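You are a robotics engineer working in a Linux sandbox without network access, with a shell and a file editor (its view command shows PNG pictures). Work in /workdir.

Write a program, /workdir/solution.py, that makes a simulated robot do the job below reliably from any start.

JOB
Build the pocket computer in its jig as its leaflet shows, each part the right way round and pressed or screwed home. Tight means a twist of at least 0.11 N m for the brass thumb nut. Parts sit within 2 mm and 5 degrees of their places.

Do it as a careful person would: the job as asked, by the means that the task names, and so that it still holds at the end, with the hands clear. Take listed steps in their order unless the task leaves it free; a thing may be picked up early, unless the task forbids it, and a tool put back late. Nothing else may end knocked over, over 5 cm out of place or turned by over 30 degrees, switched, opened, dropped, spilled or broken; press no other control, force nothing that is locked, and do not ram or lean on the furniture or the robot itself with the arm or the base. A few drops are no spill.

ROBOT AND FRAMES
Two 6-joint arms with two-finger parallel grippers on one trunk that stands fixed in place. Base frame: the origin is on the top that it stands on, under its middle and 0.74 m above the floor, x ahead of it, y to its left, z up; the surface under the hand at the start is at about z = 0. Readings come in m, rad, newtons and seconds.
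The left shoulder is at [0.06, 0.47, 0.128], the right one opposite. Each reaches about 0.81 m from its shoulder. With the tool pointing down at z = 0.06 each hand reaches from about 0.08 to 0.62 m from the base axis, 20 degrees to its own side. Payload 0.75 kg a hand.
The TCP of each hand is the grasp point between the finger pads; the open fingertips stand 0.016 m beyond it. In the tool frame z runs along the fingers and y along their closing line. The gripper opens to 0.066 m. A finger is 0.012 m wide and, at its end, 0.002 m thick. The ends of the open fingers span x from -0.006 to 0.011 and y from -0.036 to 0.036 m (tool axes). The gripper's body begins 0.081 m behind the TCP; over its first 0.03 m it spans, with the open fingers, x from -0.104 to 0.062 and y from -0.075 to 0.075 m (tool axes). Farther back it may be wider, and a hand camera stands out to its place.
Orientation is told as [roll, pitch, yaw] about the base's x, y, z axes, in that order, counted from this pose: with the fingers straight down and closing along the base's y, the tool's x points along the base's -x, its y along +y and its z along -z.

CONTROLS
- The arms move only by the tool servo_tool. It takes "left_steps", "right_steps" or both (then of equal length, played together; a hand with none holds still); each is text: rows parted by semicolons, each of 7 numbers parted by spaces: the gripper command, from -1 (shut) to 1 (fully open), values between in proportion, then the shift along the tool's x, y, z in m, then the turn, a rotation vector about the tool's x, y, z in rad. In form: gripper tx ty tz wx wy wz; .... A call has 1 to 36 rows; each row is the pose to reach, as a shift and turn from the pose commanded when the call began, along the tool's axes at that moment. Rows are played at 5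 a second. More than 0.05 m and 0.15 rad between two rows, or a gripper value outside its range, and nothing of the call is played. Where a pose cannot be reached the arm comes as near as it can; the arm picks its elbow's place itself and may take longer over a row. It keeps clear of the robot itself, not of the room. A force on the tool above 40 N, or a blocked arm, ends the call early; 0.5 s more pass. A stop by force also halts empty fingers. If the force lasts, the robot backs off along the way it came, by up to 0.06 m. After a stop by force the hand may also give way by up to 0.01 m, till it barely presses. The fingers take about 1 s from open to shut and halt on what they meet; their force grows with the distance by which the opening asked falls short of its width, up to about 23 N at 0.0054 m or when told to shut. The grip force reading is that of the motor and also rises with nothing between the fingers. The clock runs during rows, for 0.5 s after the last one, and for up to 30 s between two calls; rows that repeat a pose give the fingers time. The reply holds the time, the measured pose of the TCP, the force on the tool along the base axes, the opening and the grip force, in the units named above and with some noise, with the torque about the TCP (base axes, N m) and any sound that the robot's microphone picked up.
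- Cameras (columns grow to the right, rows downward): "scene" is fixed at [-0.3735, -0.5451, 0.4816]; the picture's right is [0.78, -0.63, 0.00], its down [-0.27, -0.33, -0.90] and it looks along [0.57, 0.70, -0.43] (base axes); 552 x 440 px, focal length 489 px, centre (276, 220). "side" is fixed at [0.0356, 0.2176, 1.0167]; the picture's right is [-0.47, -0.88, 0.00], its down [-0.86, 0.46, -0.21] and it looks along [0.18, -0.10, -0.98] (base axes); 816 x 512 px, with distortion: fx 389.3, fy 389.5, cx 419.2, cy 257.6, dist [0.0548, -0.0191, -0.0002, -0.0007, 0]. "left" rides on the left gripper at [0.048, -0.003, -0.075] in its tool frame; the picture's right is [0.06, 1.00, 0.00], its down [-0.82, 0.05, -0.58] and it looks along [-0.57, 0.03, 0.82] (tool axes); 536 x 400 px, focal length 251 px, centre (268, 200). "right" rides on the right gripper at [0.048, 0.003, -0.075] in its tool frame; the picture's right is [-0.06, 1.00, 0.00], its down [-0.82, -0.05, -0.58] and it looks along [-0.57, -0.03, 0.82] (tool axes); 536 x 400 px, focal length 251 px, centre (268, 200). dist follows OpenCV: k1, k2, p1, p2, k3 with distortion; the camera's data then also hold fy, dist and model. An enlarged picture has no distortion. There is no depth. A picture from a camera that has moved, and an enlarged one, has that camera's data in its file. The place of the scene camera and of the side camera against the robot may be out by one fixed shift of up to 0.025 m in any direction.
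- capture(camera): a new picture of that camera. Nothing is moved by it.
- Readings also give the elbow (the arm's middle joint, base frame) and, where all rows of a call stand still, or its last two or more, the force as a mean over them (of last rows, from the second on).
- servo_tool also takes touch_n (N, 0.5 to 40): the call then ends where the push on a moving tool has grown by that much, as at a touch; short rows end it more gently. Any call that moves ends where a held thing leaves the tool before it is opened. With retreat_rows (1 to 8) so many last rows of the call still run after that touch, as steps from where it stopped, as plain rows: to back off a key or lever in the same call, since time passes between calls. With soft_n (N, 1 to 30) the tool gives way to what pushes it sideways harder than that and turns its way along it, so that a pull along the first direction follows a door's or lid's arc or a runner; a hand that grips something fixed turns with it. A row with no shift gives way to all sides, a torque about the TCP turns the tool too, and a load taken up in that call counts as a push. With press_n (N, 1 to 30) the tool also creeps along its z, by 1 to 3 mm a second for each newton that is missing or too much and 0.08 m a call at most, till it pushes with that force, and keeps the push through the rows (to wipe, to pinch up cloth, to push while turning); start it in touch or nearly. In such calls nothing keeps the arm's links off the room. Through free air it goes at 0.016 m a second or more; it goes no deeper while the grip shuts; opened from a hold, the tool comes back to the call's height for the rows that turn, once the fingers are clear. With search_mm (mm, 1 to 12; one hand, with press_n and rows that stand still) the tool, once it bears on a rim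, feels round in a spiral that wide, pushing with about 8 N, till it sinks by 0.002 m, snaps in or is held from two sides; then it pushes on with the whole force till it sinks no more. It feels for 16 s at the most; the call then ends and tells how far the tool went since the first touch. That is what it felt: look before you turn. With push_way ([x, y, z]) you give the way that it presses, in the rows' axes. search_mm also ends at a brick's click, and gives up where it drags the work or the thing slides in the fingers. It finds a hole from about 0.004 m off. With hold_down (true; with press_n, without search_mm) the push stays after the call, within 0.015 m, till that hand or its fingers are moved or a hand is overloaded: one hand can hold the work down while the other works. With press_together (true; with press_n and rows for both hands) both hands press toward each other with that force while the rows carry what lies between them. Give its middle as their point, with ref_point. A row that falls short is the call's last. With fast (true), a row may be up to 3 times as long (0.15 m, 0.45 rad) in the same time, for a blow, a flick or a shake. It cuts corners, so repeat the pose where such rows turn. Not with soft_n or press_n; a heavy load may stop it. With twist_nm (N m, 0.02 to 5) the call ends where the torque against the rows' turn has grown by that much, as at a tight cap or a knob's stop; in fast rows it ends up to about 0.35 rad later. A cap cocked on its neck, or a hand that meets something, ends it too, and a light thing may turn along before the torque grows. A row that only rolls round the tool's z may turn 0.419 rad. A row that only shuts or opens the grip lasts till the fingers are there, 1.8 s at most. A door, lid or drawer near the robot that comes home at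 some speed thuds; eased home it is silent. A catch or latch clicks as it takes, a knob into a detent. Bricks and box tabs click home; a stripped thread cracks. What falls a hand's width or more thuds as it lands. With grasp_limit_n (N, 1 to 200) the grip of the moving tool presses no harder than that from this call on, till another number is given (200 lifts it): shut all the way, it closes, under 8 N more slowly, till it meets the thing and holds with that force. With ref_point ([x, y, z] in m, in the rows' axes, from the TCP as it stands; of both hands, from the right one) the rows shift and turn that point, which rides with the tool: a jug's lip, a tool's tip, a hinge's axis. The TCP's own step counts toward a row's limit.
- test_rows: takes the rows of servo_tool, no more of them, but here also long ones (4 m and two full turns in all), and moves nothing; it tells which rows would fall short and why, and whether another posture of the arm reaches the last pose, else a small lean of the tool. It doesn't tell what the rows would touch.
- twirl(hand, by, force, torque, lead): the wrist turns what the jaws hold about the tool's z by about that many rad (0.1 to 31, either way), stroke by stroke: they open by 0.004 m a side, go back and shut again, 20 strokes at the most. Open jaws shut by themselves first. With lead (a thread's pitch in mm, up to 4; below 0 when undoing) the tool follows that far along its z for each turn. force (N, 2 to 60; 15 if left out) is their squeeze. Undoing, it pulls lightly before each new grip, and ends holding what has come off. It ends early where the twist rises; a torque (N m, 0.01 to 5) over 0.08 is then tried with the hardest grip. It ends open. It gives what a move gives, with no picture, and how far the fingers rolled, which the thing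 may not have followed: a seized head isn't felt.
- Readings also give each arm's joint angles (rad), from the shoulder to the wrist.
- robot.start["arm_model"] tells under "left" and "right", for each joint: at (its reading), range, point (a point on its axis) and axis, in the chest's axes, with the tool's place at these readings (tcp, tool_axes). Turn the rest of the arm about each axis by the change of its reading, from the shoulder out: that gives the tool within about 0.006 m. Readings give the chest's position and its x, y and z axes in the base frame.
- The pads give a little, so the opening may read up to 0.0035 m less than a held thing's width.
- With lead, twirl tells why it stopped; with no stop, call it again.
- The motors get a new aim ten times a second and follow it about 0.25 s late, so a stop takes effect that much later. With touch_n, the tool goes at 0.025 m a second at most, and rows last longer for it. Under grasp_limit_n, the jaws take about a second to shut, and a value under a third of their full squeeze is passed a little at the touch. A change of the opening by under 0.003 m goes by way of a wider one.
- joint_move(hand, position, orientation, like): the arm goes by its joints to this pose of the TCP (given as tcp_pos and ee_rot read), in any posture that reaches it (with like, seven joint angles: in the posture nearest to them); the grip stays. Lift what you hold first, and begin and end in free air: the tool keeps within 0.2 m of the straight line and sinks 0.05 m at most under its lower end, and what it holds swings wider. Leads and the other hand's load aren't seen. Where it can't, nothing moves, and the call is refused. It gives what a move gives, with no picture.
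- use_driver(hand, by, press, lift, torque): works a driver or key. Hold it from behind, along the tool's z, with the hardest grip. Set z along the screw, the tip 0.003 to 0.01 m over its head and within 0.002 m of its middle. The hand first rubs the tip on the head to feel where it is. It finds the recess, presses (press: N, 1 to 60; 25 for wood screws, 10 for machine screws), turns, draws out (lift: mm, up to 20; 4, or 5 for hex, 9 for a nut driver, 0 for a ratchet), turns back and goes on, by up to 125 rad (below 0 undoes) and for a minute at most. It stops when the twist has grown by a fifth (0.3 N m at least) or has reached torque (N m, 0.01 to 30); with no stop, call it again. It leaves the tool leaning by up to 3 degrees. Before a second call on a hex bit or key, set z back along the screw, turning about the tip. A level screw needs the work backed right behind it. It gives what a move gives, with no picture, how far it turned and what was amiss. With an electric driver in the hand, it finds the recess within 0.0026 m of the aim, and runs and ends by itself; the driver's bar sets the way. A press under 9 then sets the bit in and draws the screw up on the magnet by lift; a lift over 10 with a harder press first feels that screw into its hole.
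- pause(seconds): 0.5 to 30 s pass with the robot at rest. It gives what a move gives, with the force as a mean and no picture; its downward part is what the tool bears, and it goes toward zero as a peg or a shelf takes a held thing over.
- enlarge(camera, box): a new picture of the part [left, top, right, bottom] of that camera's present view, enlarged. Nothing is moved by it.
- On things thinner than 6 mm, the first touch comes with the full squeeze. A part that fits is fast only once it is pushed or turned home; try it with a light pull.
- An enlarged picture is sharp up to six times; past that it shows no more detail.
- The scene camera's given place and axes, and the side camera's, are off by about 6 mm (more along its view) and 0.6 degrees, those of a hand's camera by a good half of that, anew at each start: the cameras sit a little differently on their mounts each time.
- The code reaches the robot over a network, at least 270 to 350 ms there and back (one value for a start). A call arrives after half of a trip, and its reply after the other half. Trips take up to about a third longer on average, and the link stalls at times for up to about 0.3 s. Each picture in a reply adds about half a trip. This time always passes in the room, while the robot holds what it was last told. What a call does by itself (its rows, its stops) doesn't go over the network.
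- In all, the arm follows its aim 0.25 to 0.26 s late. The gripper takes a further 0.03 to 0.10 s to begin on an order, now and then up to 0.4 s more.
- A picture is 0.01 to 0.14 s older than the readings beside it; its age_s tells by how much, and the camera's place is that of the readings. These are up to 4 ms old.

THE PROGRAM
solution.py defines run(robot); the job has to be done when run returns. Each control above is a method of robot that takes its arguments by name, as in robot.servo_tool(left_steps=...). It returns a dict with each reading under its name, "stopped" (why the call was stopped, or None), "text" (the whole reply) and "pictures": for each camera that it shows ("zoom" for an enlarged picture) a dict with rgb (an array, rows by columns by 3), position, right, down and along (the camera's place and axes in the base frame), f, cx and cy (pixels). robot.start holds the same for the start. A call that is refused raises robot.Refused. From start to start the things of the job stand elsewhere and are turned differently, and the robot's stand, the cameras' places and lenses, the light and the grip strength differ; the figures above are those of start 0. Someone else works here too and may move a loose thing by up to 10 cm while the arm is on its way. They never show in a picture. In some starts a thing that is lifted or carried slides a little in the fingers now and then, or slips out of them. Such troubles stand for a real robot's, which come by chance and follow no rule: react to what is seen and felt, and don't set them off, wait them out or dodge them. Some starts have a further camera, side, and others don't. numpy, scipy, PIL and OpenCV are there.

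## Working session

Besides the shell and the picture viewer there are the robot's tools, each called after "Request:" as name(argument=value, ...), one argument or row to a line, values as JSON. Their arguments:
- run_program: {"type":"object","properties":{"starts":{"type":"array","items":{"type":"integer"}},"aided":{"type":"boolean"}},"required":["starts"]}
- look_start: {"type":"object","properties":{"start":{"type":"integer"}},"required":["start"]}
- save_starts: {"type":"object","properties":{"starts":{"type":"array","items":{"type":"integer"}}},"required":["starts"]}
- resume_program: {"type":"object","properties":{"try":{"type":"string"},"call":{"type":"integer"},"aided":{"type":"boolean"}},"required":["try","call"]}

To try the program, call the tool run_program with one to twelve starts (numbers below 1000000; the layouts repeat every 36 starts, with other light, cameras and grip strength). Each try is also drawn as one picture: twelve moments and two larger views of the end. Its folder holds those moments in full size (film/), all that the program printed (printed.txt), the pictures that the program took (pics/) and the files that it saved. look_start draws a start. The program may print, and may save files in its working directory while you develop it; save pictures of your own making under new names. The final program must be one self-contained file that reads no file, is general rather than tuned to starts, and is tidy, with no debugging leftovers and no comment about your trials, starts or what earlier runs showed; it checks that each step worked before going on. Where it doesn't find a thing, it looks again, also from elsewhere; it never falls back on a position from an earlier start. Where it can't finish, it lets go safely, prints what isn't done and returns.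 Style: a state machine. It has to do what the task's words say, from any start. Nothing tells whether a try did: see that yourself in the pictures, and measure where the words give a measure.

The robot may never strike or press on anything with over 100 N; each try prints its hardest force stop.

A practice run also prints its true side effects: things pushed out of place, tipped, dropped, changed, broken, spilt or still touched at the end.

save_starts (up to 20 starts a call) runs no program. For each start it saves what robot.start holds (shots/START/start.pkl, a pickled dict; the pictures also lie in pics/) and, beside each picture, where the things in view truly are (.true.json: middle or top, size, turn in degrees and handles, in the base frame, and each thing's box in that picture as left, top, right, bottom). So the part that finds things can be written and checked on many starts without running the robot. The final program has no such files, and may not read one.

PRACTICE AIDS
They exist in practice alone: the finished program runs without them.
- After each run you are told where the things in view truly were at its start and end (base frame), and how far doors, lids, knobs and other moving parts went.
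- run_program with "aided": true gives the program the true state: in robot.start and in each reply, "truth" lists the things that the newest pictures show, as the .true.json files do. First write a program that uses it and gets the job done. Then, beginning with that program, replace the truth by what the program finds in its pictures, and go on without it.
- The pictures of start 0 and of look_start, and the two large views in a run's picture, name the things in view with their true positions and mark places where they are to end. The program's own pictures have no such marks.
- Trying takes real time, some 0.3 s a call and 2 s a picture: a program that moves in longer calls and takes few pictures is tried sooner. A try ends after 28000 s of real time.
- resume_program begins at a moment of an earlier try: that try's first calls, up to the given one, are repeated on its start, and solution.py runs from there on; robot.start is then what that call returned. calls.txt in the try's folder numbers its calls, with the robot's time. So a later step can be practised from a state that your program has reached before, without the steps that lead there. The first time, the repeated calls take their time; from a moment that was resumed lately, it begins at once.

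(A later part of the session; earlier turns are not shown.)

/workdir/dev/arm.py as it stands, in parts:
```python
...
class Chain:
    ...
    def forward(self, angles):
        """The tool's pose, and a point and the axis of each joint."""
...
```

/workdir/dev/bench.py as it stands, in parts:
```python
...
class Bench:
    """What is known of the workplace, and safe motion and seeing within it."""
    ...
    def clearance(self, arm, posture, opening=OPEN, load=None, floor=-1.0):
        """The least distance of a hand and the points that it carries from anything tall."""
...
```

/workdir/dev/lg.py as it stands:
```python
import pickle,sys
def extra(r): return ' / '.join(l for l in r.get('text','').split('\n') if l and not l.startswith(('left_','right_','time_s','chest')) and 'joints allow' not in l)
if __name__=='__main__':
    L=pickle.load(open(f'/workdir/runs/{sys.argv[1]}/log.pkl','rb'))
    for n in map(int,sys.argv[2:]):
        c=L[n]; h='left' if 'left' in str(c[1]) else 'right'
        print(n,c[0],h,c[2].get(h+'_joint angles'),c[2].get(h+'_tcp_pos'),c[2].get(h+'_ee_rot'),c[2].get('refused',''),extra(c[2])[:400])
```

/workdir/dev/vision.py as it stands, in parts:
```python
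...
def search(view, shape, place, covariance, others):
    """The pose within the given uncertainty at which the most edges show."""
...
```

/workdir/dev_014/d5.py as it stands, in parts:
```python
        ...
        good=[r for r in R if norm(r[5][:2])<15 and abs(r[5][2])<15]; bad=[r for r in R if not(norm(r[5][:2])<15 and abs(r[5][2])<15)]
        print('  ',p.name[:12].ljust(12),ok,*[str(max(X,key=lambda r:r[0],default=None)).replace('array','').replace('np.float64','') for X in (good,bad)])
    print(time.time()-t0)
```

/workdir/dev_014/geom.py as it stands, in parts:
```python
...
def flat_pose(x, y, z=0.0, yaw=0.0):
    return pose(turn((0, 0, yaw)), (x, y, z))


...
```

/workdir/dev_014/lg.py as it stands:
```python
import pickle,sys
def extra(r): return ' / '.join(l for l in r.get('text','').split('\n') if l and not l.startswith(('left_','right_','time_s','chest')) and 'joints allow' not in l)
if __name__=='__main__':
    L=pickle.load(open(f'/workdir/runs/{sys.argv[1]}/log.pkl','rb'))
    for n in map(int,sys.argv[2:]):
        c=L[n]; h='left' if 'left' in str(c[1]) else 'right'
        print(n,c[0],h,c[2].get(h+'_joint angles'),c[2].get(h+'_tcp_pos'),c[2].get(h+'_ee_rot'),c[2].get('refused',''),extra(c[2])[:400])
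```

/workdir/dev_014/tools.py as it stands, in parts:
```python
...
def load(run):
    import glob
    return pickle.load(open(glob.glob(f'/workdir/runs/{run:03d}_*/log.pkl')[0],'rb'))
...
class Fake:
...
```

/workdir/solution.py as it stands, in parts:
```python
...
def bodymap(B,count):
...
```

```bash
cd /workdir/dev; cat handling.py
```

```text
from planner import *

# ---------------------------------------------------------------------------- taking and placing

AIMS = np.array([(0, 0), (0, 0), (0, 1), (0, -1), (1, 0), (-1, 0), (0, 0), (1, 1.5), (-1, -1.5), (-1, 1.5), (1, -1.5)]) * MM
PRESS_FORCES = (7, 10, 14, 18, 23, 28)
STROKE = 2.7            # the wrist turns a nut from minus this angle to plus this angle
NUT_GRIP = 5            # N


class Handler(Planner):
    """Handles one part at a time, as its planned move says."""

    def __init__(self, robot):
        super().__init__(robot)
        self.part, self.move, self.arm = None, None, self.arms[0]
        self.in_hand, self.as_gripped = None, None      # the held part's pose in the tool's frame, now and at first
        self.jig_surveyed, self.jig_rehearsed = None, None

    # -- short moves

    def go(self, tool, pace=1.0):
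        """Moves the tool along a short, straight way."""
        arm = self.arm
        arm.commanded()
        way = pose_step(inv(arm.tool()) @ tool)
        if norm(way[:3]) < 0.008 and norm(way[3:]) < 5 * DEG:
            waypoints = [arm.trim(tool)]
        else:
            count = 1 + int(norm(way[:3]) / 0.025)
            waypoints = [arm.reach(arm.tool() @ step_pose(way * (k + 1) / count)) for k in range(count)]
        if any(posture is None for posture in waypoints):
            raise Setback(f"a place is out of the {arm.hand} arm's reach")
        arm.glide(waypoints, pace)

    def rise(self, height):
        """Lifts the fingertips to a height."""
        missing = height - self.arm.tip()[2]
        if missing > 0.003:
            self.go(raised(self.arm.tool(), missing))

    def withdraw(self):
        """Takes the loosened fingers up and out of the work, and opens them."""
        self.rise(self.arm.tip()[2] + 0.012)
        self.arm.ask_opening(OPEN)
        self.rise(max(CARRY_HEIGHT + 0.01, self.arm.tip()[2] + 0.005))

    def bear_down(self, tool, force):
        """Pushes down, keeping to the plumb line through a pose. Gives how far the fingertips sank."""
        arm = self.arm
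        before = arm.tip()[2]
        arm.push(arm.trim(raised(tool, before - apply(tool, FINGERTIP)[2])), force)
        note("push", force, offset(tool, arm.tool()), arm)
        return before - arm.tip()[2]

    def lower(self, tool):
        """Lets the hand down towards a pose in short steps, until something stops it or a catch snaps."""
        stalls = 0
        for _ in range(16):
            stalls = stalls + 1 if self.bear_down(tool, 4 + 3 * stalls) < 0.7 * MM else 0
            if stalls == 2 or self.arm.clicked or self.arm.tip()[2] < apply(tool, FINGERTIP)[2] - 0.006:
                break

    # -- taking

    def follow(self, shift_mm, turn_deg):
        """Looks at the loose part, which must be near where it was last seen."""
        part, view = self.part, self.arm.look()
        doubt = part.doubt + camera_doubt(inv(view.place) @ part.place, shift_mm, turn_deg)
        found = self.examine(view, part, part.place, doubt)
        note("follow", part.name, found, offset(part.place, view.place @ found.place), view, part)
        if found.score < 0.52 or found.facing < -0.3:
            raise Setback(f"the {part.name} is not where it was")
        self.adopt(view, part, found)

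    def approach(self):
        """Brings the open fingers round the part, looking at it again on the way."""
        arm, part, hold = self.arm, self.part, self.move.hold
        part.place, part.doubt, arm.clicked = self.move.source, part.play, False
        grounded = hold.grounded and part.place[2, 3] < 0.006
        arm.ask_opening(OPEN)
        self.travel(arm, arm.reach(raised(part.place @ hold.tool, CARRY_HEIGHT + 0.005 - part.place[2, 3] / 2)))
        self.follow(1, 0.2)
        arm.ask_opening(hold.opening)
        self.go(raised(part.place @ hold.tool, part.shape.high[2] + 0.006))
        self.follow(0.5, 0.2)
        for attempt in range(4):
            self.go(raised(part.place @ hold.tool, (0.003 - min(part.place[2, 3], 0)) * grounded), 1.0 if attempt else 0.5)
            if grounded:
                self.feel_bench()
            self.follow((0.3, 0.3, 0.1), 0.1)
            miss = offset(part.place @ hold.tool, arm.tool())
            note("take miss", miss)
            if (abs(miss) < (1.3 + 20 * part.pattern.radius, 2, 1.2, 2, 2, 2.5)).all():
                break

    def feel_bench(self):
        """Sets the fingertips on the bench, which tells the part's height better than a picture does."""
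        arm, part = self.arm, self.part
        tool = part.place @ self.move.hold.tool
        self.lower(tool)
        arm.relax()
        error = arm.tip()[2] - apply(tool, FINGERTIP)[2]
        note("felt", error / MM, arm.tip()[2] / MM)
        if abs(error) > 0.005:
            raise Setback(f"the fingers did not come down beside the {part.name}")
        part.place, part.doubt = raised(part.place, error), spread((1.5, 1.5, 0.1), (0.3, 0.3, 1))

    def grip(self):
        arm, part = self.arm, self.part
        before = inv(arm.tool()) @ part.place
        arm.squeeze()
        note("closed", arm.opening / MM)
        if not self.holding():
            raise Setback(f"the fingers did not close on the {part.name}")
        view, tilt = arm.look(), self.wobble()
        found = self.examine(view, part, arm.tool() @ before, spread((1.2, 1.2, 0.4), (tilt, tilt, 2)))
        note("gripped", part.name, found, offset(arm.tool() @ before, view.place @ found.place), view, part)
        self.in_hand = self.as_gripped = arm.mount() @ found.place if found.score > 0.5 else before
        part.place = None

    def holding(self):
        return -0.004 < self.arm.opening - self.move.hold.width < 0.0015

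    def wobble(self):
        """By how many degrees the part may tilt in the fingers; on a small one that cannot be seen."""
        return 2.0 if self.part.pattern.radius > 0.022 else 0.5

    def held_place(self):
        return self.arm.tool() @ self.in_hand

    def watch_load(self):
        """Looks how the part sits in the fingers, where it may have slid. Gives the picture."""
        arm, part = self.arm, self.part
        if not self.holding():
            raise Setback(f"the {part.name} slipped out of the fingers")
        view, tilt = arm.look(), self.wobble()
        prior = arm.tool() @ self.as_gripped
        found, moved = (self.examine(view, part, prior, doubt)
                        for doubt in (spread((0.3, 0.3, 1.5), (tilt, tilt, 0.5)), spread(2.5, 2.5 * tilt)))
        note("held", part.name, moved, found, offset(prior, view.place @ found.place), view, part)
        if moved.support > found.support + 0.15 and moved.score > 0.5:
            note("MOVED", offset(prior, view.place @ moved.place))
            self.in_hand = self.as_gripped = arm.mount() @ moved.place
        elif found.score > 0.45:
            self.in_hand = arm.mount() @ found.place
        return view

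    def carry(self, place):
        """Lifts the part and takes it over a place."""
        arm = self.arm
        self.rise(arm.tip()[2] + CARRY_HEIGHT - self.held_place()[2, 3])
        goal = arm.reach(raised(place, CARRY_HEIGHT - place[2, 3]) @ inv(self.in_hand))
        self.travel(arm, goal, apply(self.in_hand, self.part.shape.corners))

    def let_go(self):
        self.arm.relax()
        self.part.place, self.in_hand = self.held_place(), None
        self.arm.set_opening(self.move.hold.opening - 0.003)
        self.withdraw()

    def set_down(self, spot):
        self.carry(spot)
        self.watch_load()
        self.go(raised(spot, 0.006) @ inv(self.in_hand), 0.5)
        self.lower(spot @ inv(self.in_hand))
        self.let_go()

    # -- building in

    def rehearse(self):
        """Looks at the seat with an empty hand, from the posture in which the part will hide much of it."""
        arm, part = self.arm, self.part
        seat = self.seat_of(part)
        arm.ask_opening(OPEN)
        self.travel(arm, arm.reach(raised(seat @ self.move.hold.tool, CARRY_HEIGHT + 0.005 - seat[2, 3] / 2)))
        view = arm.look()
        loose = [(part.shape, part.place)]
        self.jig_rehearsed = self.sight_assembly(view, self.jig_surveyed, 1.2, 0.4, loose)
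        if self.jig_rehearsed is None:
            raise Setback("the work does not look as it should")
        self.jig.place = self.jig_rehearsed
        self.sight_base(view, self.jig.place, part.base)

    def watch_work(self):
        """Looks at the held part and the work together. Gives the part's pose as seen from its seat."""
        view = self.watch_load()
        seen = self.sight_assembly(view, self.jig_rehearsed, 0.4, 0.15, [(self.part.shape, self.held_place())])
        self.jig.place = self.jig_rehearsed if seen is None else seen
        note("misfit", offset(self.seat_of(self.part), self.held_place()))
        return inv(self.seat_of(self.part)) @ self.held_place()

    def over_seat(self, aim, height=0.0):
        return self.seat_of(self.part) @ flat_pose(*aim, height) @ inv(self.in_hand)

    def entered(self, place):
        """Whether the part, at a place, has found its way into its seat."""
        part = self.part
        misfit = inv(self.seat_of(part)) @ place
        twist = abs((yaw_of(misfit) + part.period / 2) % part.period - part.period / 2)
        return (norm(misfit[:2, 3]) < 0.002 and misfit[2, 3] < part.entry and (twist < 3 * DEG or part.spin == 5)
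                and (misfit[0, 0] if part.spin == 3 else misfit[2, 2]) > math.cos(5 * DEG))

    def bring(self):
        """Carries the part to just over its seat."""
        part = self.part
        self.carry(self.seat_of(part) @ flat_pose(0, part.aside))
        self.watch_work()
        self.go(self.over_seat((0, part.aside), part.rim + 0.004))
        self.watch_work()

    def align(self, aim):
        """Brings the part over a point near its seat, as well as the soft joints let it."""
        part = self.part
        for attempt in range(7):
            misfit = inv(self.seat_of(part)) @ self.held_place()
            over = misfit[2, 3] - part.rim
            self.go(self.over_seat(aim, part.rim + (over if 0.002 < over < 0.0045 else 0.003)))
            astray = apply(self.watch_work(), part.shape.corners) - part.shape.corners
            if norm(astray[:, :2] - aim, axis=1).max() < (0.7 + 0.08 * attempt) * MM + 0.003 * part.pattern.radius:
                break

    def press(self, tool, most):
        """Bears down harder and harder, until a catch snaps."""
        for force in PRESS_FORCES:
            for _ in range(3):
                if self.arm.clicked or force > most:
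                    return
                if self.bear_down(tool, force) < 0.7 * MM:
                    break

    def seat(self, aim):
        """Lowers the part and presses it if it has a catch. False if it is not home."""
        arm, part = self.arm, self.part
        self.lower(self.over_seat(aim))
        if not arm.clicked:
            misfit = self.watch_work()
            if part.fastening != SNAP:
                return self.entered(self.held_place())
            if misfit[2, 3] < part.entry:
                self.press(self.over_seat(aim), part.force)
        return arm.clicked

    def insert(self):
        """Puts the held part into its seat; where it lands on the rim, it is lifted and aimed anew."""
        if not self.entered(self.held_place()):
            self.bring()
        elif self.seat(AIMS[0]):
            return
        for aim in AIMS:
            self.align(aim)
            if self.seat(aim):
                return
            note("PECK failed", aim / MM)
            self.rise(self.arm.tip()[2] + 0.004)
        raise Setback(f"the {self.part.name} does not go into its seat")

    def press_home(self, part):
        """Presses on a part in its seat with the fingertips, in case its catch has sprung open."""
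        cost, self.arm, hold = min(((self.reach_cost(arm, hold, self.seat_of(part)) + 0.5 * (arm is not self.arm), arm, hold)
                                    for arm in self.arms for hold in part.presses), key=lambda option: option[0])
        arm = self.arm
        arm.ask_opening(hold.width)
        self.travel(arm, arm.reach(raised(self.seat_of(part) @ hold.tool, 0.045)))
        for attempt in range(6):
            self.resight(1.0, 0.3)
            tool = self.seat_of(part) @ hold.tool
            miss = offset(raised(tool, 0.008), arm.tool())
            note("press miss", miss)
            if norm(miss[:2]) < 1.2 and abs(miss[2]) < 4:
                break
            self.go(raised(tool, 0.008))
        arm.clicked = False
        self.lower(tool)
        self.press(tool, part.force + 4)
        arm.relax()
        self.withdraw()

    def resight(self, shift_mm, turn_deg):
        """Looks at the work, with the part that was let go in its seat. Gives the picture."""
        view = self.arm.look()
        load = [(self.part.shape, self.seat_of(self.part))]
        seen = self.sight_assembly(view, self.jig.place, shift_mm, turn_deg, load)
        self.jig.place = self.jig.place if seen is None else seen
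        return view

    def inspect(self):
        """Looks at the part that was let go, and counts it as built in if it sits in its seat."""
        part, view = self.part, self.resight(1.0, 0.3)
        seat = self.seat_of(part)
        found = self.examine(view, part, seat, spread((1.5, 1.5, 1), (self.wobble(), self.wobble(), 2)))
        miss = offset(seat, view.place @ found.place)
        note("INSPECT", part.name, found, miss, self.open_catches(), view, part)
        if found.score > 0.5 and found.facing > -0.3 and norm(miss[:2]) < 1.8 and miss[2] < 2.2 and norm(miss[3:]) < 4:
            part.built_in = part.home() @ flat_pose(*miss[:2] * MM, 0, miss[5] * DEG)
        elif part.fastening == SNAP and self.open_catches() <= 0:
            part.built_in = part.home()
        else:
            raise Setback(f"the {part.name} does not sit in its seat")
        part.place = None
        self.rebuild()

    def open_catches(self):
        """How many catches should have been heard to shut during this step, and were not."""
        return (self.part.fastening == SNAP) - sum(arm.catches for arm in self.arms)

    # -- thumb nuts

    def straddle_nut(self):
        """Sets the fingers upright round the nut, with their tips clear of the frame."""
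        arm, seat = self.arm, self.seat_of(self.part)
        for _ in range(5):
            tool = upright(*seat[:2, 3], seat[2, 3] + 0.0045 + FINGERTIP[2], yaw_of(arm.tool()) - math.pi)
            miss = (apply(arm.tool(), FINGERTIP * UP) - apply(tool, FINGERTIP * UP)) / MM
            note("straddle", miss)
            if norm(miss[:2]) < 1.0 and abs(miss[2]) < 1.6:
                return
            self.go(tool)
        if norm(miss[:2]) > 2.5 or abs(miss[2]) > 3:
            raise Setback("the fingers cannot be set round the nut")

    def loosen_fingers(self):
        self.arm.relax()
        self.in_hand = None
        self.arm.set_opening(self.move.hold.opening)

    def regrip(self, force):
        """Lets go of the nut, turns the wrist back and grips it again."""
        self.loosen_fingers()
        self.straddle_nut()
        self.arm.roll(-STROKE)
        self.straddle_nut()
        self.arm.squeeze(force)
        if not self.holding():
            raise Setback("the fingers did not close on the nut")

    def screw(self):
        self.part.place = self.seat_of(self.part)
        raise NotImplementedError
```

```bash
cd /workdir/dev; cat job.py harness.py
```

```text
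from enum import Enum, auto

from handling import *

# ---------------------------------------------------------------------------- the job

SETBACKS_ALLOWED = 7        # for each part


class State(Enum):
    CALIBRATE = auto()
    SURVEY = auto()
    NEXT_PART = auto()
    FIND = auto()
    PLAN = auto()
    TAKE = auto()
    RELAY = auto()
    INSERT = auto()
    SCREW = auto()
    PRESS = auto()
    INSPECT = auto()
    RECOVER = auto()
    GIVE_UP = auto()
    FINISH = auto()
    DONE = auto()


class Job(Handler):
    """The state machine. Each state is a method that gives the next state or raises a Setback."""

    def __init__(self, robot):
        super().__init__(robot)
        self.views, self.setbacks, self.trouble = [], 0, None

    def run(self, state=State.CALIBRATE):
        while state is not State.DONE:
            note("STATE", state, self.part and self.part.name)
            try:
                state = getattr(self, "on_" + state.name.lower())()
            except Setback as setback:
                note("SETBACK", setback)
                self.setbacks, self.trouble = self.setbacks + 1, self.trouble if state is State.GIVE_UP else setback
                if state is State.FINISH:
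                    state = State.DONE
                elif state is State.GIVE_UP:
                    state = State.FINISH
                else:
                    state = State.RECOVER if self.setbacks <= SETBACKS_ALLOWED else State.GIVE_UP
        missing = [part.name for part in self.parts if part.built_in is None]
        print(f"Not done: {', '.join(missing)} ({self.trouble})." if missing else "The pocket computer is built.")

    def on_calibrate(self):
        for arm in self.arms:
            self.arm = arm
            self.learn_arm(arm)
            self.views += self.survey(arm)
        self.find_leaflet(self.views)
        self.jig_surveyed = self.jig.place
        self.take_stock()
        return State.NEXT_PART

    def on_survey(self):
        self.views = [view for arm in self.arms for view in self.survey(arm)]
        self.take_stock()
        if self.part.place is None:
            raise Setback(f"the {self.part.name} was not found")
        return State.PLAN

    def take_stock(self):
        """Finds all loose parts in the survey's pictures, the large ones first."""
        loose = [part for part in self.parts if part.built_in is None]
        for part in loose:
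            part.place = None
        for part in sorted(loose, key=lambda part: -part.pattern.radius):
            self.discover(part, self.views)

    def on_next_part(self):
        self.part, self.setbacks = next((part for part in self.parts if part.built_in is None), None), 0
        if self.part is None:
            return State.FINISH
        for arm in self.arms:
            arm.catches = 0
        return State.SURVEY if self.part.place is None else State.PLAN

    def on_find(self):
        """Looks for the part round where it was last known, from two heights."""
        part, last = self.part, self.part.place
        if last is None:
            return State.SURVEY
        part.place = None
        arms = sorted(self.arms, key=lambda arm: norm(last[:2, 3] - arm.chain.points[0, :2]))
        for arm, distance, yaw in ((arms[0], 0.22, 0), (arms[0], 0.33, 0), (arms[1], 0.26, 60 * DEG)):
            self.arm = arm
            view = self.look_at(arm, last[:3, 3] * (1, 1, 0), distance, yaw)
            if view is None:
                continue
            fallen_first = norm(last[:2, 3] - self.jig.place[:2, 3]) < 0.12
            searches = [lambda: self.discover(part, [view]), lambda: self.discover_fallen(part, view, last)]
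            if any(search() for search in (searches[::-1] if fallen_first else searches)):
                return State.PLAN
        return State.SURVEY

    def on_plan(self):
        self.jig.place = self.jig_surveyed
        self.move = self.plan(self.part, self.views)
        if self.move.relay:
            self.arm = self.move.arm
            view = self.look_at(self.arm, self.move.target[:3, 3], 0.3)
            self.move = self.plan(self.part, self.views if view is None else [view])
        self.arm = self.move.arm
        note("plan", self.arm.hand, self.move.hold.tilt, self.move.cost, self.move.relay, self.move.source[:3, 3] / MM, self.move.target[:3, 3] / MM)
        if not self.move.relay:
            self.rehearse()
            if self.part.fastening == THREAD and self.entered(self.part.place):
                return State.SCREW
        return State.TAKE

    def on_take(self):
        self.approach()
        self.grip()
        return State.RELAY if self.move.relay else State.INSERT

    def on_relay(self):
        self.set_down(self.move.target)
        self.setbacks += 0.5
        return State.PLAN if self.setbacks <= SETBACKS_ALLOWED else State.GIVE_UP

    def on_insert(self):
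        self.insert()
        if self.part.fastening == THREAD:
            return State.SCREW
        self.let_go()
        return State.PRESS

    def on_screw(self):
        self.screw()
        self.loosen_fingers()
        self.withdraw()
        return State.PRESS

    def on_press(self):
        """Where a catch was heard to spring open, presses on the parts in reach, the nearest and lowest first."""
        seat, on_top = self.part.seat, self.part.base.name == "middle frame"
        suspects = sorted((part for part in self.built() + [self.part]
                           if part.presses and (part.base.name == "middle frame") == on_top),
                          key=lambda part: (norm(part.seat[:2, 3] - seat[:2, 3]), part.seat[2, 3]))
        for part in suspects + suspects[:1]:
            if self.open_catches() > 0:
                self.press_home(part)
        return State.INSPECT

    def on_inspect(self):
        self.inspect()
        return State.NEXT_PART

    def on_recover(self):
        self.empty_hand()
        if self.jig_surveyed is None:
            return State.CALIBRATE
        self.jig.place = self.jig_surveyed
        return State.FIND

    def empty_hand(self):
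        """Puts down what the hand still holds, and takes the hand out of the work."""
        arm = self.arm
        arm.order(arm.robot.pause, seconds=0.5)
        if self.in_hand is not None and self.holding() and not arm.clicked:
            spots = self.free_spots(self.part, self.views, arm, arm)
            spot = next((spot for _, spot in spots if self.take_cost(arm, self.part, self.move.hold, spot) < 1), None)
            if spot is not None:
                self.set_down(spot)
                return
            self.lower(arm.tool() @ flat_pose(0, 0, arm.tip()[2]))
        if self.in_hand is not None:
            self.part.place, self.in_hand = self.held_place(), None
        arm.set_opening(arm.opening + 0.007)
        self.withdraw()

    def on_give_up(self):
        self.empty_hand()
        return State.FINISH

    def on_finish(self):
        for arm in self.arms:
            if arm.tool()[1, 3] * arm.side < 0.34:
                self.park(arm)
        return State.DONE


def run(robot):
    Job(robot).run()
"""dev only: logging, overlays, checkpoints"""
import copy,sys,os,pickle,time,glob,traceback
from base import Log
from job import *
from tools import draw,save
np.set_printoptions(precision=2,suppress=True,linewidth=200)
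class H:
    out=None; robot=None; B=None; n=0; pics=True; ck=(State.PLAN,State.INSERT,State.SCREW,State.RECOVER)
def fmt(w):
    if isinstance(w,Arm):
        r=w.reply; return f"F{np.array(r.get(w.hand+'_mean force',r[w.hand+'_force'])).round(0)} Mz {r[w.hand+'_moment'][2]} w{w.opening/MM:.1f}"
    if isinstance(w,Fit): return f"[{getattr(w,'score',0):.2f} s{w.support:.2f} n{w.count} l{getattr(w,'like',0):.2f} v{getattr(w,'shown',0):.2f} f{getattr(w,'facing',0):.1f}]"
    if isinstance(w,(float,np.floating)): return f'{w:.2f}'
    return str(w)
def note(*words):
    words=list(words); tag=''
    if len(words)>2 and isinstance(words[-2],View):
        what=words.pop(); view=words.pop()
        if H.pics:
            if isinstance(what,Part): f=[w for w in words if isinstance(w,Fit)][-1]; what=(what.shape,f.place,H.B.scenery(view,what))
            H.n+=1; tag=f' o{H.n:03d}'; os.makedirs('ov',exist_ok=True)
            cv2.imwrite(f'ov/{H.n:03d}.jpg',draw(view,[what[:2]],2,what[2])[:,:,::-1],[1,88])
    if words[0]=='STATE' and words[1] in H.ck: checkpoint(words[1])
    print(f'#{len(H.robot.log)-1+H.base}',*map(fmt,words),tag,file=H.out,flush=True)
def say(arm,tag=''):
    r=arm.reply; h=arm.hand
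    note(tag,'F',np.array(r.get(h+'_mean force',r[h+'_force'])),'M',np.array(r[h+'_moment']),'w',arm.opening/MM,'|',r['stopped'],'|',extra(r))
def extra(r):
    return ' / '.join(l for l in r['text'].split('\n') if l and not l.startswith(('left_','right_','time_s','chest')))
def truth(name=None):
    for c in H.robot.log[::-1]:
        T=c[2].get('truth')
        if T: break
    else: return
    if isinstance(T,dict): T=T.get('things',T)
    note('truth',[(t['name'][-8:],t["centre"],t["foot_top_z"],t["yaw"],t['tilt']) for t in T if t['name']==name])
def checkpoint(state):
    B=H.B; views=B.views
    for a in B.arms: a.robot=None
    os.makedirs('ck',exist_ok=True); n=len(H.robot.log)-1+H.base
    if views and getattr(H,'saved',None) is not views:
        H.saved=views; H.vfile=os.path.abspath(f'ck/views{n}.pkl'); 
        small=[]
        for v in views:
            w=copy.copy(v); w.rgb=v.rgb.astype(np.float16); w.image=None; small.append(w)
        pickle.dump(small,open(H.vfile,'wb'))
    B.views=getattr(H,'vfile',None); cls=B.__class__; B.__class__=Job
    pickle.dump((n,state,B),open(f'ck/{n}.pkl','wb'))
    B.views=views; B.__class__=cls
    for a in B.arms: a.robot=H.robot
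def play(robot,cls=Job,prepare=None):
    """fresh start, or the state checkpointed at the moment resumed"""
    H.robot=robot=Log(robot); H.out=open('out.txt','w'); H.base=0
    for m in list(sys.modules.values()):
        if getattr(m,'note',None) is not None and '/workdir/dev' in (getattr(m,'__file__','') or '') and m.__name__!='harness': m.note=note
    try:
        if not os.path.exists('/workdir/resume.txt'): B,state=cls(robot),State.CALIBRATE
        else:
            H.base,state,B=pickle.load(open(open('/workdir/resume.txt').read().strip(),'rb'))
            B.__class__=cls; H.vfile=B.views; B.views=H.saved=pickle.load(open(B.views,'rb'))
            for v in B.views: v.rgb=v.rgb.astype(np.float32); v.image=v.rgb@OPPONENT.T
            for a in B.arms: a.robot=robot; a.__dict__.setdefault('clicked',False); a.__dict__.setdefault('catches',0)
            for p,q in zip([B.shell]+B.parts,kit()):
                for k,v in q.__dict__.items():
                    if k not in('place','doubt','built_in','base'): setattr(p,k,v)
            B.rebuild()
        H.B=B
        if prepare: state=prepare(B,state) or state
        B.run(state)
    except Exception: note(traceback.format_exc()); print('CRASH')
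    finally: note('END cpu',time.process_time()); H.robot.save(); H.out.close()
```

```bash
cd /workdir/dev; cat b1.py; cat d6.py; cat base.py; python - <<'E'
import pickle,numpy as np
D=pickle.load(open('/workdir/runs/015_start13/bodymap.pkl','rb'))
for Q,t in D[:14]:
    print(np.round(Q[-1],2)); print(t); print()
s=pickle.load(open('/workdir/shots/13/start.pkl','rb'))
import pprint; pprint.pprint(s['arm_model']['right'])
E
```

```text
from tools import *
from job import *
import re,collections
M=pickle.load(open('/workdir/runs/015_start13/bodymap.pkl','rb'))
print(collections.Counter(re.sub(r'-?\d+(\.\d+)?','#',t)[:150] for Q,t in M).most_common(8))
for Q,t in M[:6]: print(t)
import d0,json
from d0 import *
from planner import *
def truthbench(s):
    d=pickle.load(open(f'/workdir/shots/{s}/start.pkl','rb')); T={}
    for f in glob.glob(f'/workdir/shots/{s}/pics/*.true.json'):
        for t in json.load(open(f))['things']: T[(t['name'],tuple(t['centre']))]=t
    T=list(T.values()); B=Planner(Fake(d))
    sh=[t for t in T if t['name']=='back shell']
    B.jig.place=flat_pose(*(sh[0]['centre'][:2] if sh else (.245 if s!=14 else .195,0)),0,-90*DEG)
    lf=[t for t in T if t['name']=='pocket computer leaflet']
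    B.leaflet.place=flat_pose(*lf[0]['centre'][:2],0,lf[0]['yaw']*DEG)@flat_pose(0,-.0995) if lf else B.jig.place@flat_pose(0,.22)
    for p in B.parts:
        t=[t for t in T if t['name']==p.name and not t.get('used')]
        if t: t[0]['used']=1; p.place=flat_pose(*t[0]['centre'][:2],max(t[0]['centre'][2]-.009,0)*('cell' in p.name),t[0]['yaw']*DEG)
    return B
class Wide(View):
    def __init__(s):
        im=np.full((400,400,3),180,np.uint8); View.__init__(s,dict(rgb=im,f=1000,cx=200,cy=200),np.array([180.]*3)); s.place=pose(np.diag([1.,-1,-1]),(.25,0,3))
if __name__=='__main__':
  for s in map(int,sys.argv[1:]):
    B=truthbench(s); t0=time.time(); o=[]
    for p in B.parts:
        if p.place is None: o.append('?'); continue
        txt=p.name.split()[-1][:4]+':'
        for k in range(3):
            try: m=B.plan(p,[Wide()])
            except Setback as e: txt+='FAIL'; break
            txt+=m.arm.hand[0].upper()+(f'{m.hold.tilt}' if m.hold.tilt else '')+(f'[{m.cost:.1f}]' if m.cost>1.5 else '')
            if np.allclose(m.target,B.seat_of(p)): break
            p.place=m.target; txt+=f'>({m.target[0,3]:.2f},{m.target[1,3]:.2f})'
        p.built_in=p.seat; o.append(txt)
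    print(s,B.jig.place[:2,3],' '.join(o),f'{time.time()-t0:.0f}s',flush=True)
import numpy as np, cv2, time, pickle
from scipy.spatial.transform import Rotation as Rot
R0=np.diag([-1.,1,-1])
def Rof(e): return Rot.from_euler('xyz',e).as_matrix()@R0
def eof(R): return Rot.from_matrix(R@R0).as_euler('xyz')
def T_(R,p):
    T=np.eye(4);T[:3,:3]=R;T[:3,3]=p;return T
def rv(w): return Rot.from_rotvec(w).as_matrix()
def lg(R): return Rot.from_matrix(R).as_rotvec()
inv=np.linalg.inv
class Log:
    """wraps robot; logs every call (pictures without pixels; they lie in pics/NNN_cam.png)"""
    def __init__(s,robot):
        s.robot=robot; s.log=[('start',{},robot.start)]; s.start=robot.start; s.Refused=robot.Refused; s.tag=None
    def __getattr__(s,n):
        def f(**k):
            try: r=getattr(s.robot,n)(**k)
            except s.Refused as e:
                s.log.append((n,dict(k,tag=s.tag),dict(refused=str(e)))); raise
            c=dict(r); c['pictures']={a:{x:y for x,y in p.items() if x!='rgb'} for a,p in (r.get('pictures') or {}).items()}
            s.log.append((n,dict(k,tag=s.tag),c)); return r
        return f
    def save(s): pickle.dump(s.log,open('log.pkl','wb'))
[ 1.44 -0.26  2.45  0.25  1.37  0.41]
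every row is in reach

[ 0.69 -0.61  2.87  0.21  0.82  1.6 ]
right hand would fall short: row 9, 10, 11, 12 (row 9: the arm would meet the robot's body; short by 0.012 m and 0.0 rad; no clear posture reaches the last pose from here)

[-0.39 -0.31  2.8   0.57  0.93  0.72]
right hand would fall short: row 10, 11, 12 (row 10: the arm would meet the robot's body; short by 0.016 m and 0.0 rad; no clear posture reaches the last pose from here)

[ 1.61 -0.52  2.81 -0.01  0.82 -0.32]
right hand would fall short: row 11, 12 (row 11: the arm would meet the robot's body; short by 0.003 m and 0.0 rad; no clear posture reaches the last pose from here; it does with the tool turned by [-0.209, -0.471, -0.017] rad about the base axes)

[ 1.11 -0.22  2.67 -0.08  1.   -0.15]
every row is in reach

[ 0.81 -0.58  2.59 -0.01  1.1  -2.26]
every row is in reach

[ 1.06 -0.03  2.52  0.4   1.04 -2.64]
right hand would fall short: row 8, 9, 10, 11, 12 (row 8: joint 6 at its end (1 is at the shoulder); short by 0.005 m and 0.89 rad; another posture of the arm reaches the last pose)

[ 2.21 -0.49  2.83 -0.21  0.87 -0.94]
right hand would fall short: row 8, 9, 10, 11, 12 (row 8: joint 6 at its end (1 is at the shoulder); short by 0.011 m and 1.99 rad; no clear posture reaches the last pose from here)

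[ 2.41 -0.73  2.76 -0.57  1.19 -1.25]
right hand would fall short: row 7, 8, 9, 10, 11, 12 (row 7: joint 6 at its end (1 is at the shoulder); short by 0.007 m and 1.484 rad; no clear posture reaches the last pose from here; it does with the tool turned by [-0.175, -0.157, -0.122] rad about the base axes)

[ 1.58 -0.61  2.89 -0.23  0.88 -1.19]
right hand would fall short: row 9, 10, 11, 12 (row 9: the arm would meet the robot's body; short by 0.014 m and 0.0 rad; no clear posture reaches the last pose from here)

[ 2.48 -0.3   2.83 -0.66  0.87 -0.79]
right hand would fall short: row 7, 8, 9, 10, 11, 12 (row 7: joint 6 at its end (1 is at the shoulder); short by 0.011 m and 1.798 rad; no clear posture reaches the last pose from here)

[ 0.75 -0.23  2.41  0.31  1.35 -2.61]
right hand would fall short: row 8, 9, 10, 11, 12 (row 8: joint 6 at its end (1 is at the shoulder); short by 0.003 m and 0.855 rad; another posture of the arm reaches the last pose)

[ 2.97 -1.1   2.87 -0.52  1.48 -1.28]
right hand would fall short: row 6, 7, 8, 9, 10, 11, 12 (row 6: joint 6 at its end (1 is at the shoulder); short by 0.006 m and 1.414 rad; no clear posture reaches the last pose from here)

[ 1.78 -0.74  2.94 -0.14  0.77  0.63]
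right hand would fall short: row 11, 12 (row 11: the arm would meet the robot's body; short by 0.016 m and 0.0 rad; no clear posture reaches the last pose from here)

{'at': [0.85992, 0.00401, 0.0, 1.37933, 0.00105, 1.77692, 0.85416],
 'axis': [[0.0, 0.0, 1.0],
          [-0.7578, 0.6525, 0.0],
          [0.0, 0.0, 0.0],
          [-0.7578, 0.6525, 0.0],
          [0.6411, 0.7445, 0.1863],
          [-0.7579, 0.6524, 0.001],
          [-0.013, -0.0136, -0.9998]],
 'point': [[0.06, -0.47, -0.048],
           [0.06, -0.47, 0.0],
           [0.06, -0.47, 0.0],
           [0.0996, -0.424, 0.2998],
           [0.2279, -0.275, 0.3371],
           [0.292, -0.2006, 0.3557],
           [0.2906, -0.202, 0.251]],
 'range': [[-3.05433, 3.05433],
           [-1.81514, 1.22173],
           [0.0, 0.0],
           [0.03491, 3.10669],
           [-3.05433, 3.05433],
           [-1.8326, 2.19911],
           [-3.05433, 3.05433]],
 'slides': [False, False, False, False, False, False, False],
 'tcp': [0.2895, -0.2033, 0.156],
 'tool_axes': [[-0.9999, -0.005, 0.0123],
               [-0.0052, 0.9999, -0.0135],
               [-0.0122, -0.0136, -0.9998]]}
```

```bash
cd /workdir/dev; cat > b1.py <<'E'
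from tools import *
from job import *
import re,collections,d0
M=pickle.load(open('/workdir/runs/015_start13/bodymap.pkl','rb'))
d=pickle.load(open('/workdir/shots/13/start.pkl','rb')); B=Bench(d0.Fake(d)); a=B.arms[1]
X=[];Y=[]
for Q,t in M:
    if 'every row' in t:
        for q in Q[7:]: X.append(q);Y.append(0)
    else:
        m=re.search(r'\(row (\d+): ([^;]*)',t)
        if not m: print(t); continue
        k=int(m.group(1))-1
        for q in Q[7:k]: X.append(q);Y.append(0)
        if 'body' in m.group(2): X.append(Q[k]);Y.append(1)
X=np.array(X);Y=np.array(Y)
if __name__=='__main__':
    print(collections.Counter(re.sub(r'\d+(\.\d+)?','#',re.search(r'\(row \d+: ([^;]*)',t).group(1)) if '(row' in t else t for Q,t in M))
    print(len(Y),Y.sum())
    B.leaflet.place=flat_pose(5,5)
    c=np.array([B.clearance(a,q) for q in X])
    for lo in np.arange(-.05,.05,.005): 
        s=(c>=lo)&(c<lo+.005); print(f'{lo:.3f}',(Y[s]==0).sum(),Y[s].sum())
    for lo in np.arange(2.4,3.1,.05): 
        s=(X[:,2]>=lo)&(X[:,2]<lo+.05); print(f'{lo:.3f}',(Y[s]==0).sum(),Y[s].sum())
E
python b1.py; python lg.py 015_start13 3 4 5 6 | cut -c1-900
```

```text
Counter({"the arm would meet the robot's body": 222, 'every row is in reach': 122, 'joint # at its end (# is at the shoulder)': 56})
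1355 222
-0.050 0 1
-0.045 0 2
-0.040 1 1
-0.035 1 0
-0.030 1 1
-0.025 3 7
-0.020 2 9
-0.015 3 10
-0.010 9 12
-0.005 13 15
-0.000 19 19
0.005 20 30
0.010 34 34
0.015 44 28
0.020 49 24
0.025 66 12
0.030 69 12
0.035 73 3
0.040 77 2
0.045 81 0
2.400 97 0
2.450 137 0
2.500 168 4
2.550 162 12
2.600 144 26
2.650 107 52
2.700 61 55
2.750 41 31
2.800 22 17
2.850 7 19
2.900 0 6
2.950 0 0
3.000 0 0
3.050 0 0
3.100 0 0
3 pause right [0.424, -0.464, 0.0, 2.107, -0.012, 1.457, 0.396] [0.2677, -0.3788, 0.2021] [0.005, -0.045, 0.028]  
4 servo_tool left [1.143, 0.405, 0.0, 1.592, 0.054, 1.124, -1.937] [0.2375, 0.0562, 0.0567] [0.035, -0.04, -3.058]  
5 servo_tool left [1.145, 0.408, 0.0, 1.613, 0.073, 1.082, -3.053] [0.2345, 0.0534, 0.0499] [0.07, 0.03, 2.121]  left hand out of reach, approached as far as the arm can: row 9 (row 9: joint 6 at its end (1 is at the shoulder); short by 0.003 m and 0.157 rad)
6 pause right [0.424, -0.464, 0.0, 2.107, -0.012, 1.457, 0.396] [0.2675, -0.379, 0.2019] [0.005, -0.045, 0.028]  
```

```bash
cd /workdir/dev; python - <<'E'
import pickle,numpy as np
L=pickle.load(open('/workdir/runs/015_start13/log.pkl','rb'))
for k in (1,2,3,4,5): print(k,L[k][0],str(L[k][1])[:1200]); print()
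E
head -20 /workdir/runs/015_start13/out.txt
```

```text
1 servo_tool {'left_steps': '1.000000 0.000921 0.000724 0.009059 -0.017036 0.005698 0.063417;1.000000 0.000658 0.000277 0.011921 -0.016808 0.006426 0.162244;1.000000 0.000341 -0.000255 0.015498 -0.016503 0.007342 0.285778;1.000000 0.000035 -0.000759 0.019075 -0.016174 0.008264 0.409313;1.000000 -0.000258 -0.001232 0.022653 -0.015822 0.009195 0.532846;1.000000 -0.000539 -0.001677 0.026230 -0.015443 0.010137 0.656379;1.000000 -0.000808 -0.002091 0.029807 -0.015038 0.011092 0.779913;1.000000 -0.001065 -0.002476 0.033383 -0.014603 0.012061 0.903445;1.000000 -0.001310 -0.002831 0.036958 -0.014138 0.013047 1.026978;1.000000 -0.001543 -0.003156 0.040531 -0.013638 0.014052 1.150510;1.000000 -0.001764 -0.003451 0.044103 -0.013102 0.015078 1.274041;1.000000 -0.001974 -0.003715 0.047673 -0.012527 0.016127 1.397573;1.000000 -0.002134 -0.003905 0.050527 -0.012036 0.016985 1.496397;1.000000 -0.002211 -0.003993 0.051954 -0.011779 0.017420 1.545810;1.000000 -0.002249 -0.004035 0.052667 -0.011648 0.017640 1.570516;1.000000 -0.002249 -0.004035 0.052667 -0.011648 0.017640 1.570516;1.000000 -0.002249 -0.004035 0.052667 -0.011648 0.017640 1.570516;1.000000 -0.004360 -0.005893 0.044537 -0.001569 -0.001044 1.562066',

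2 capture {'camera': 'left', 'tag': None}

3 pause {'seconds': 0.5, 'tag': None}

4 servo_tool {'left_steps': '1.000000 0.000000 0.000000 0.000000 0.000000 0.000000 0.000000;1.000000 0.000000 0.000000 0.000000 0.000000 0.000000 0.000000', 'tag': None}

5 servo_tool {'left_steps': '1.000000 -0.000719 -0.000088 0.001647 -0.003083 -0.001373 0.141897;1.000000 -0.001437 -0.000177 0.003293 -0.006166 -0.002745 0.283794;1.000000 -0.002156 -0.000265 0.004940 -0.009248 -0.004118 0.425691;1.000000 -0.002874 -0.000354 0.006586 -0.012331 -0.005490 0.567588;1.000000 -0.003593 -0.000442 0.008233 -0.015414 -0.006863 0.709485;1.000000 -0.004312 -0.000530 0.009879 -0.018497 -0.008236 0.851382;1.000000 -0.005030 -0.000619 0.011526 -0.021579 -0.009608 0.993279;1.000000 -0.005749 -0.000707 0.013173 -0.024662 -0.010981 1.135177;1.000000 -0.006468 -0.000796 0.014819 -0.027745 -0.012353 1.277074;1.000000 -0.007186 -0.000884 0.016466 -0.030828 -0.013726 1.418971;1.000000 -0.007905 -0.000972 0.018112 -0.033911 -0.015098 1.560868;1.000000 -0.007905 -0.000972 0.018112 -0.033911 -0.015098 1.560868;1.000000 -0.007905 -0.000972 0.018112 -0.033911 -0.015098 1.560868;1.000000 -0.005283 -0.001496 0.025984 -0.015706 -0.006515 1.559966', 'tag': None}

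#635 STATE State.PLAN brass thumb nut 
#635 plan left 0 1.52 False [240.46  63.91  27.88] [238.26  63.42  31.9 ] 
#637 jig [0.00 s0.52 n559 l0.00 v0.00 f0.0] [-1.4   1.94  0.75  0.23  0.23 -0.03]  o001
#637 SETBACK the work does not look as it should 
#637 STATE State.RECOVER brass thumb nut 
#640 SETBACK the left arm fell short of a pose 
#640 STATE State.RECOVER brass thumb nut 
#646 STATE State.FIND brass thumb nut 
#649 discover brass thumb nut [0.99 s1.00 n16 l0.99 v0.86 f1.0] [239.54  63.96  28.12]  o002
#649 STATE State.PLAN brass thumb nut 
#649 plan left 0 0.72 False [239.54  63.96  28.12] [238.26  63.42  31.9 ] 
#651 jig [0.00 s0.64 n533 l0.00 v0.00 f0.0] [-2.35  0.23 -0.13 -0.14 -0.15 -0.23]  o003
#651 base back shell [0.00 s0.66 n620 l0.00 v0.00 f0.0] [-0.24 -0.3   0.    0.   -0.    0.32]  o004
#651 STATE State.TAKE brass thumb nut 
#653 follow brass thumb nut [0.89 s0.92 n39 l0.85 v0.99 f1.0] [-0.9  -0.13  2.71  0.02 -0.1   0.  ]  o005
#655 follow brass thumb nut [0.86 s0.79 n52 l0.94 v1.00 f1.0] [-0.42  0.1   0.92  0.59 -0.17 -0.  ]  o006
#657 follow brass thumb nut [0.90 s0.93 n45 l0.86 v1.00 f1.0] [ 0.07  0.19 -0.08  1.37  0.49  0.04]  o007
#657 take miss [ 2.01 -0.5   0.35  1.17 -0.37 -0.22] 
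#659 follow brass thumb nut [0.83 s0.84 n43 l0.83 v1.00 f1.0] [-0.76  0.12  0.34  0.43  0.95  0.02]  o008
#659 take miss [ 1.54 -1.84 -1.52  0.33 -1.   -0.31] 
```

```bash
cd /workdir/dev; cat > b2.py <<'E'
from b1 import *
from scipy.optimize import least_squares,minimize
# features: base axis position in the tool frame, at various heights
T=[a.chain.forward(q) for q in X]
P0=a.chain.points[0]
def seg_seg(p0,p1,q0,q1):
    # arrays; sample p
    t=np.linspace(0,1,9)[None,:,None]; P=p0[:,None]*(1-t)+p1[:,None]*t
    w=(q1-q0)[:,None]; s=np.clip(((P-q0[:,None])*w).sum(2)/(w*w).sum(2),0,1)[...,None]
    return norm(P-q0[:,None]-s*w,axis=2).min(1)
tools=np.array([t[0] for t in T]); J=np.array([t[1] for t in T])
def tp(p): return tools[:,:3,:3]@np.array(p)+tools[:,:3,3]
n=len(X); base=lambda z: np.tile([P0[0],P0[1],z],(n,1))
def auc(f): 
    o=np.argsort(f); y=Y[o]; err=np.r_[0,np.cumsum(y==0)]+ (Y.sum()-np.r_[0,np.cumsum(y)]); k=err.argmin(); return err[k],f[o][min(k,n-1)]
for z in (0,-.03,-.06,-.09,-.12,-.16):
  for zb in ((0,0.001),(0,.04),(0,.08),(0,.128),(.08,.128),(.127,.128)):
    print(z,zb,auc(seg_seg(tp((0,0,z)),tp((0,0,z-.001)),base(zb[0]),base(zb[1]))),end=' | ')
  print()
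E
python b2.py | sed 's/np.int64//g;s/np.float64//g' | sed -E 's/([0-9]\.[0-9]{3})[0-9]+/\1/g'
```

```text
0 (0, 0.001) ((192), (0.166)) | 0 (0, 0.04) ((193), (0.153)) | 0 (0, 0.08) ((197), (0.143)) | 0 (0, 0.128) ((197), (0.142)) | 0 (0.08, 0.128) ((193), (0.142)) | 0 (0.127, 0.128) ((197), (0.148)) | 
-0.03 (0, 0.001) ((156), (0.183)) | -0.03 (0, 0.04) ((169), (0.168)) | -0.03 (0, 0.08) ((195), (0.147)) | -0.03 (0, 0.128) ((196), (0.141)) | -0.03 (0.08, 0.128) ((196), (0.138)) | -0.03 (0.127, 0.128) ((201), (0.138)) | 
-0.06 (0, 0.001) ((152), (0.187)) | -0.06 (0, 0.04) ((139), (0.175)) | -0.06 (0, 0.08) ((174), (0.165)) | -0.06 (0, 0.128) ((200), (0.138)) | -0.06 (0.08, 0.128) ((200), (0.138)) | -0.06 (0.127, 0.128) ((205), (0.134)) | 
-0.09 (0, 0.001) ((155), (0.203)) | -0.09 (0, 0.04) ((154), (0.182)) | -0.09 (0, 0.08) ((162), (0.169)) | -0.09 (0, 0.128) ((201), (0.143)) | -0.09 (0.08, 0.128) ((201), (0.143)) | -0.09 (0.127, 0.128) ((202), (0.143)) | 
-0.12 (0, 0.001) ((164), (0.218)) | -0.12 (0, 0.04) ((171), (0.194)) | -0.12 (0, 0.08) ((176), (0.179)) | -0.12 (0, 0.128) ((194), (0.154)) | -0.12 (0.08, 0.128) ((194), (0.154)) | -0.12 (0.127, 0.128) ((194), (0.154)) | 
-0.16 (0, 0.001) ((181), (0.247)) | -0.16 (0, 0.04) ((187), (0.221)) | -0.16 (0, 0.08) ((192), (0.183)) | -0.16 (0, 0.128) ((203), (0.162)) | -0.16 (0.08, 0.128) ((203), (0.162)) | -0.16 (0.127, 0.128) ((203), (0.162)) | 
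```

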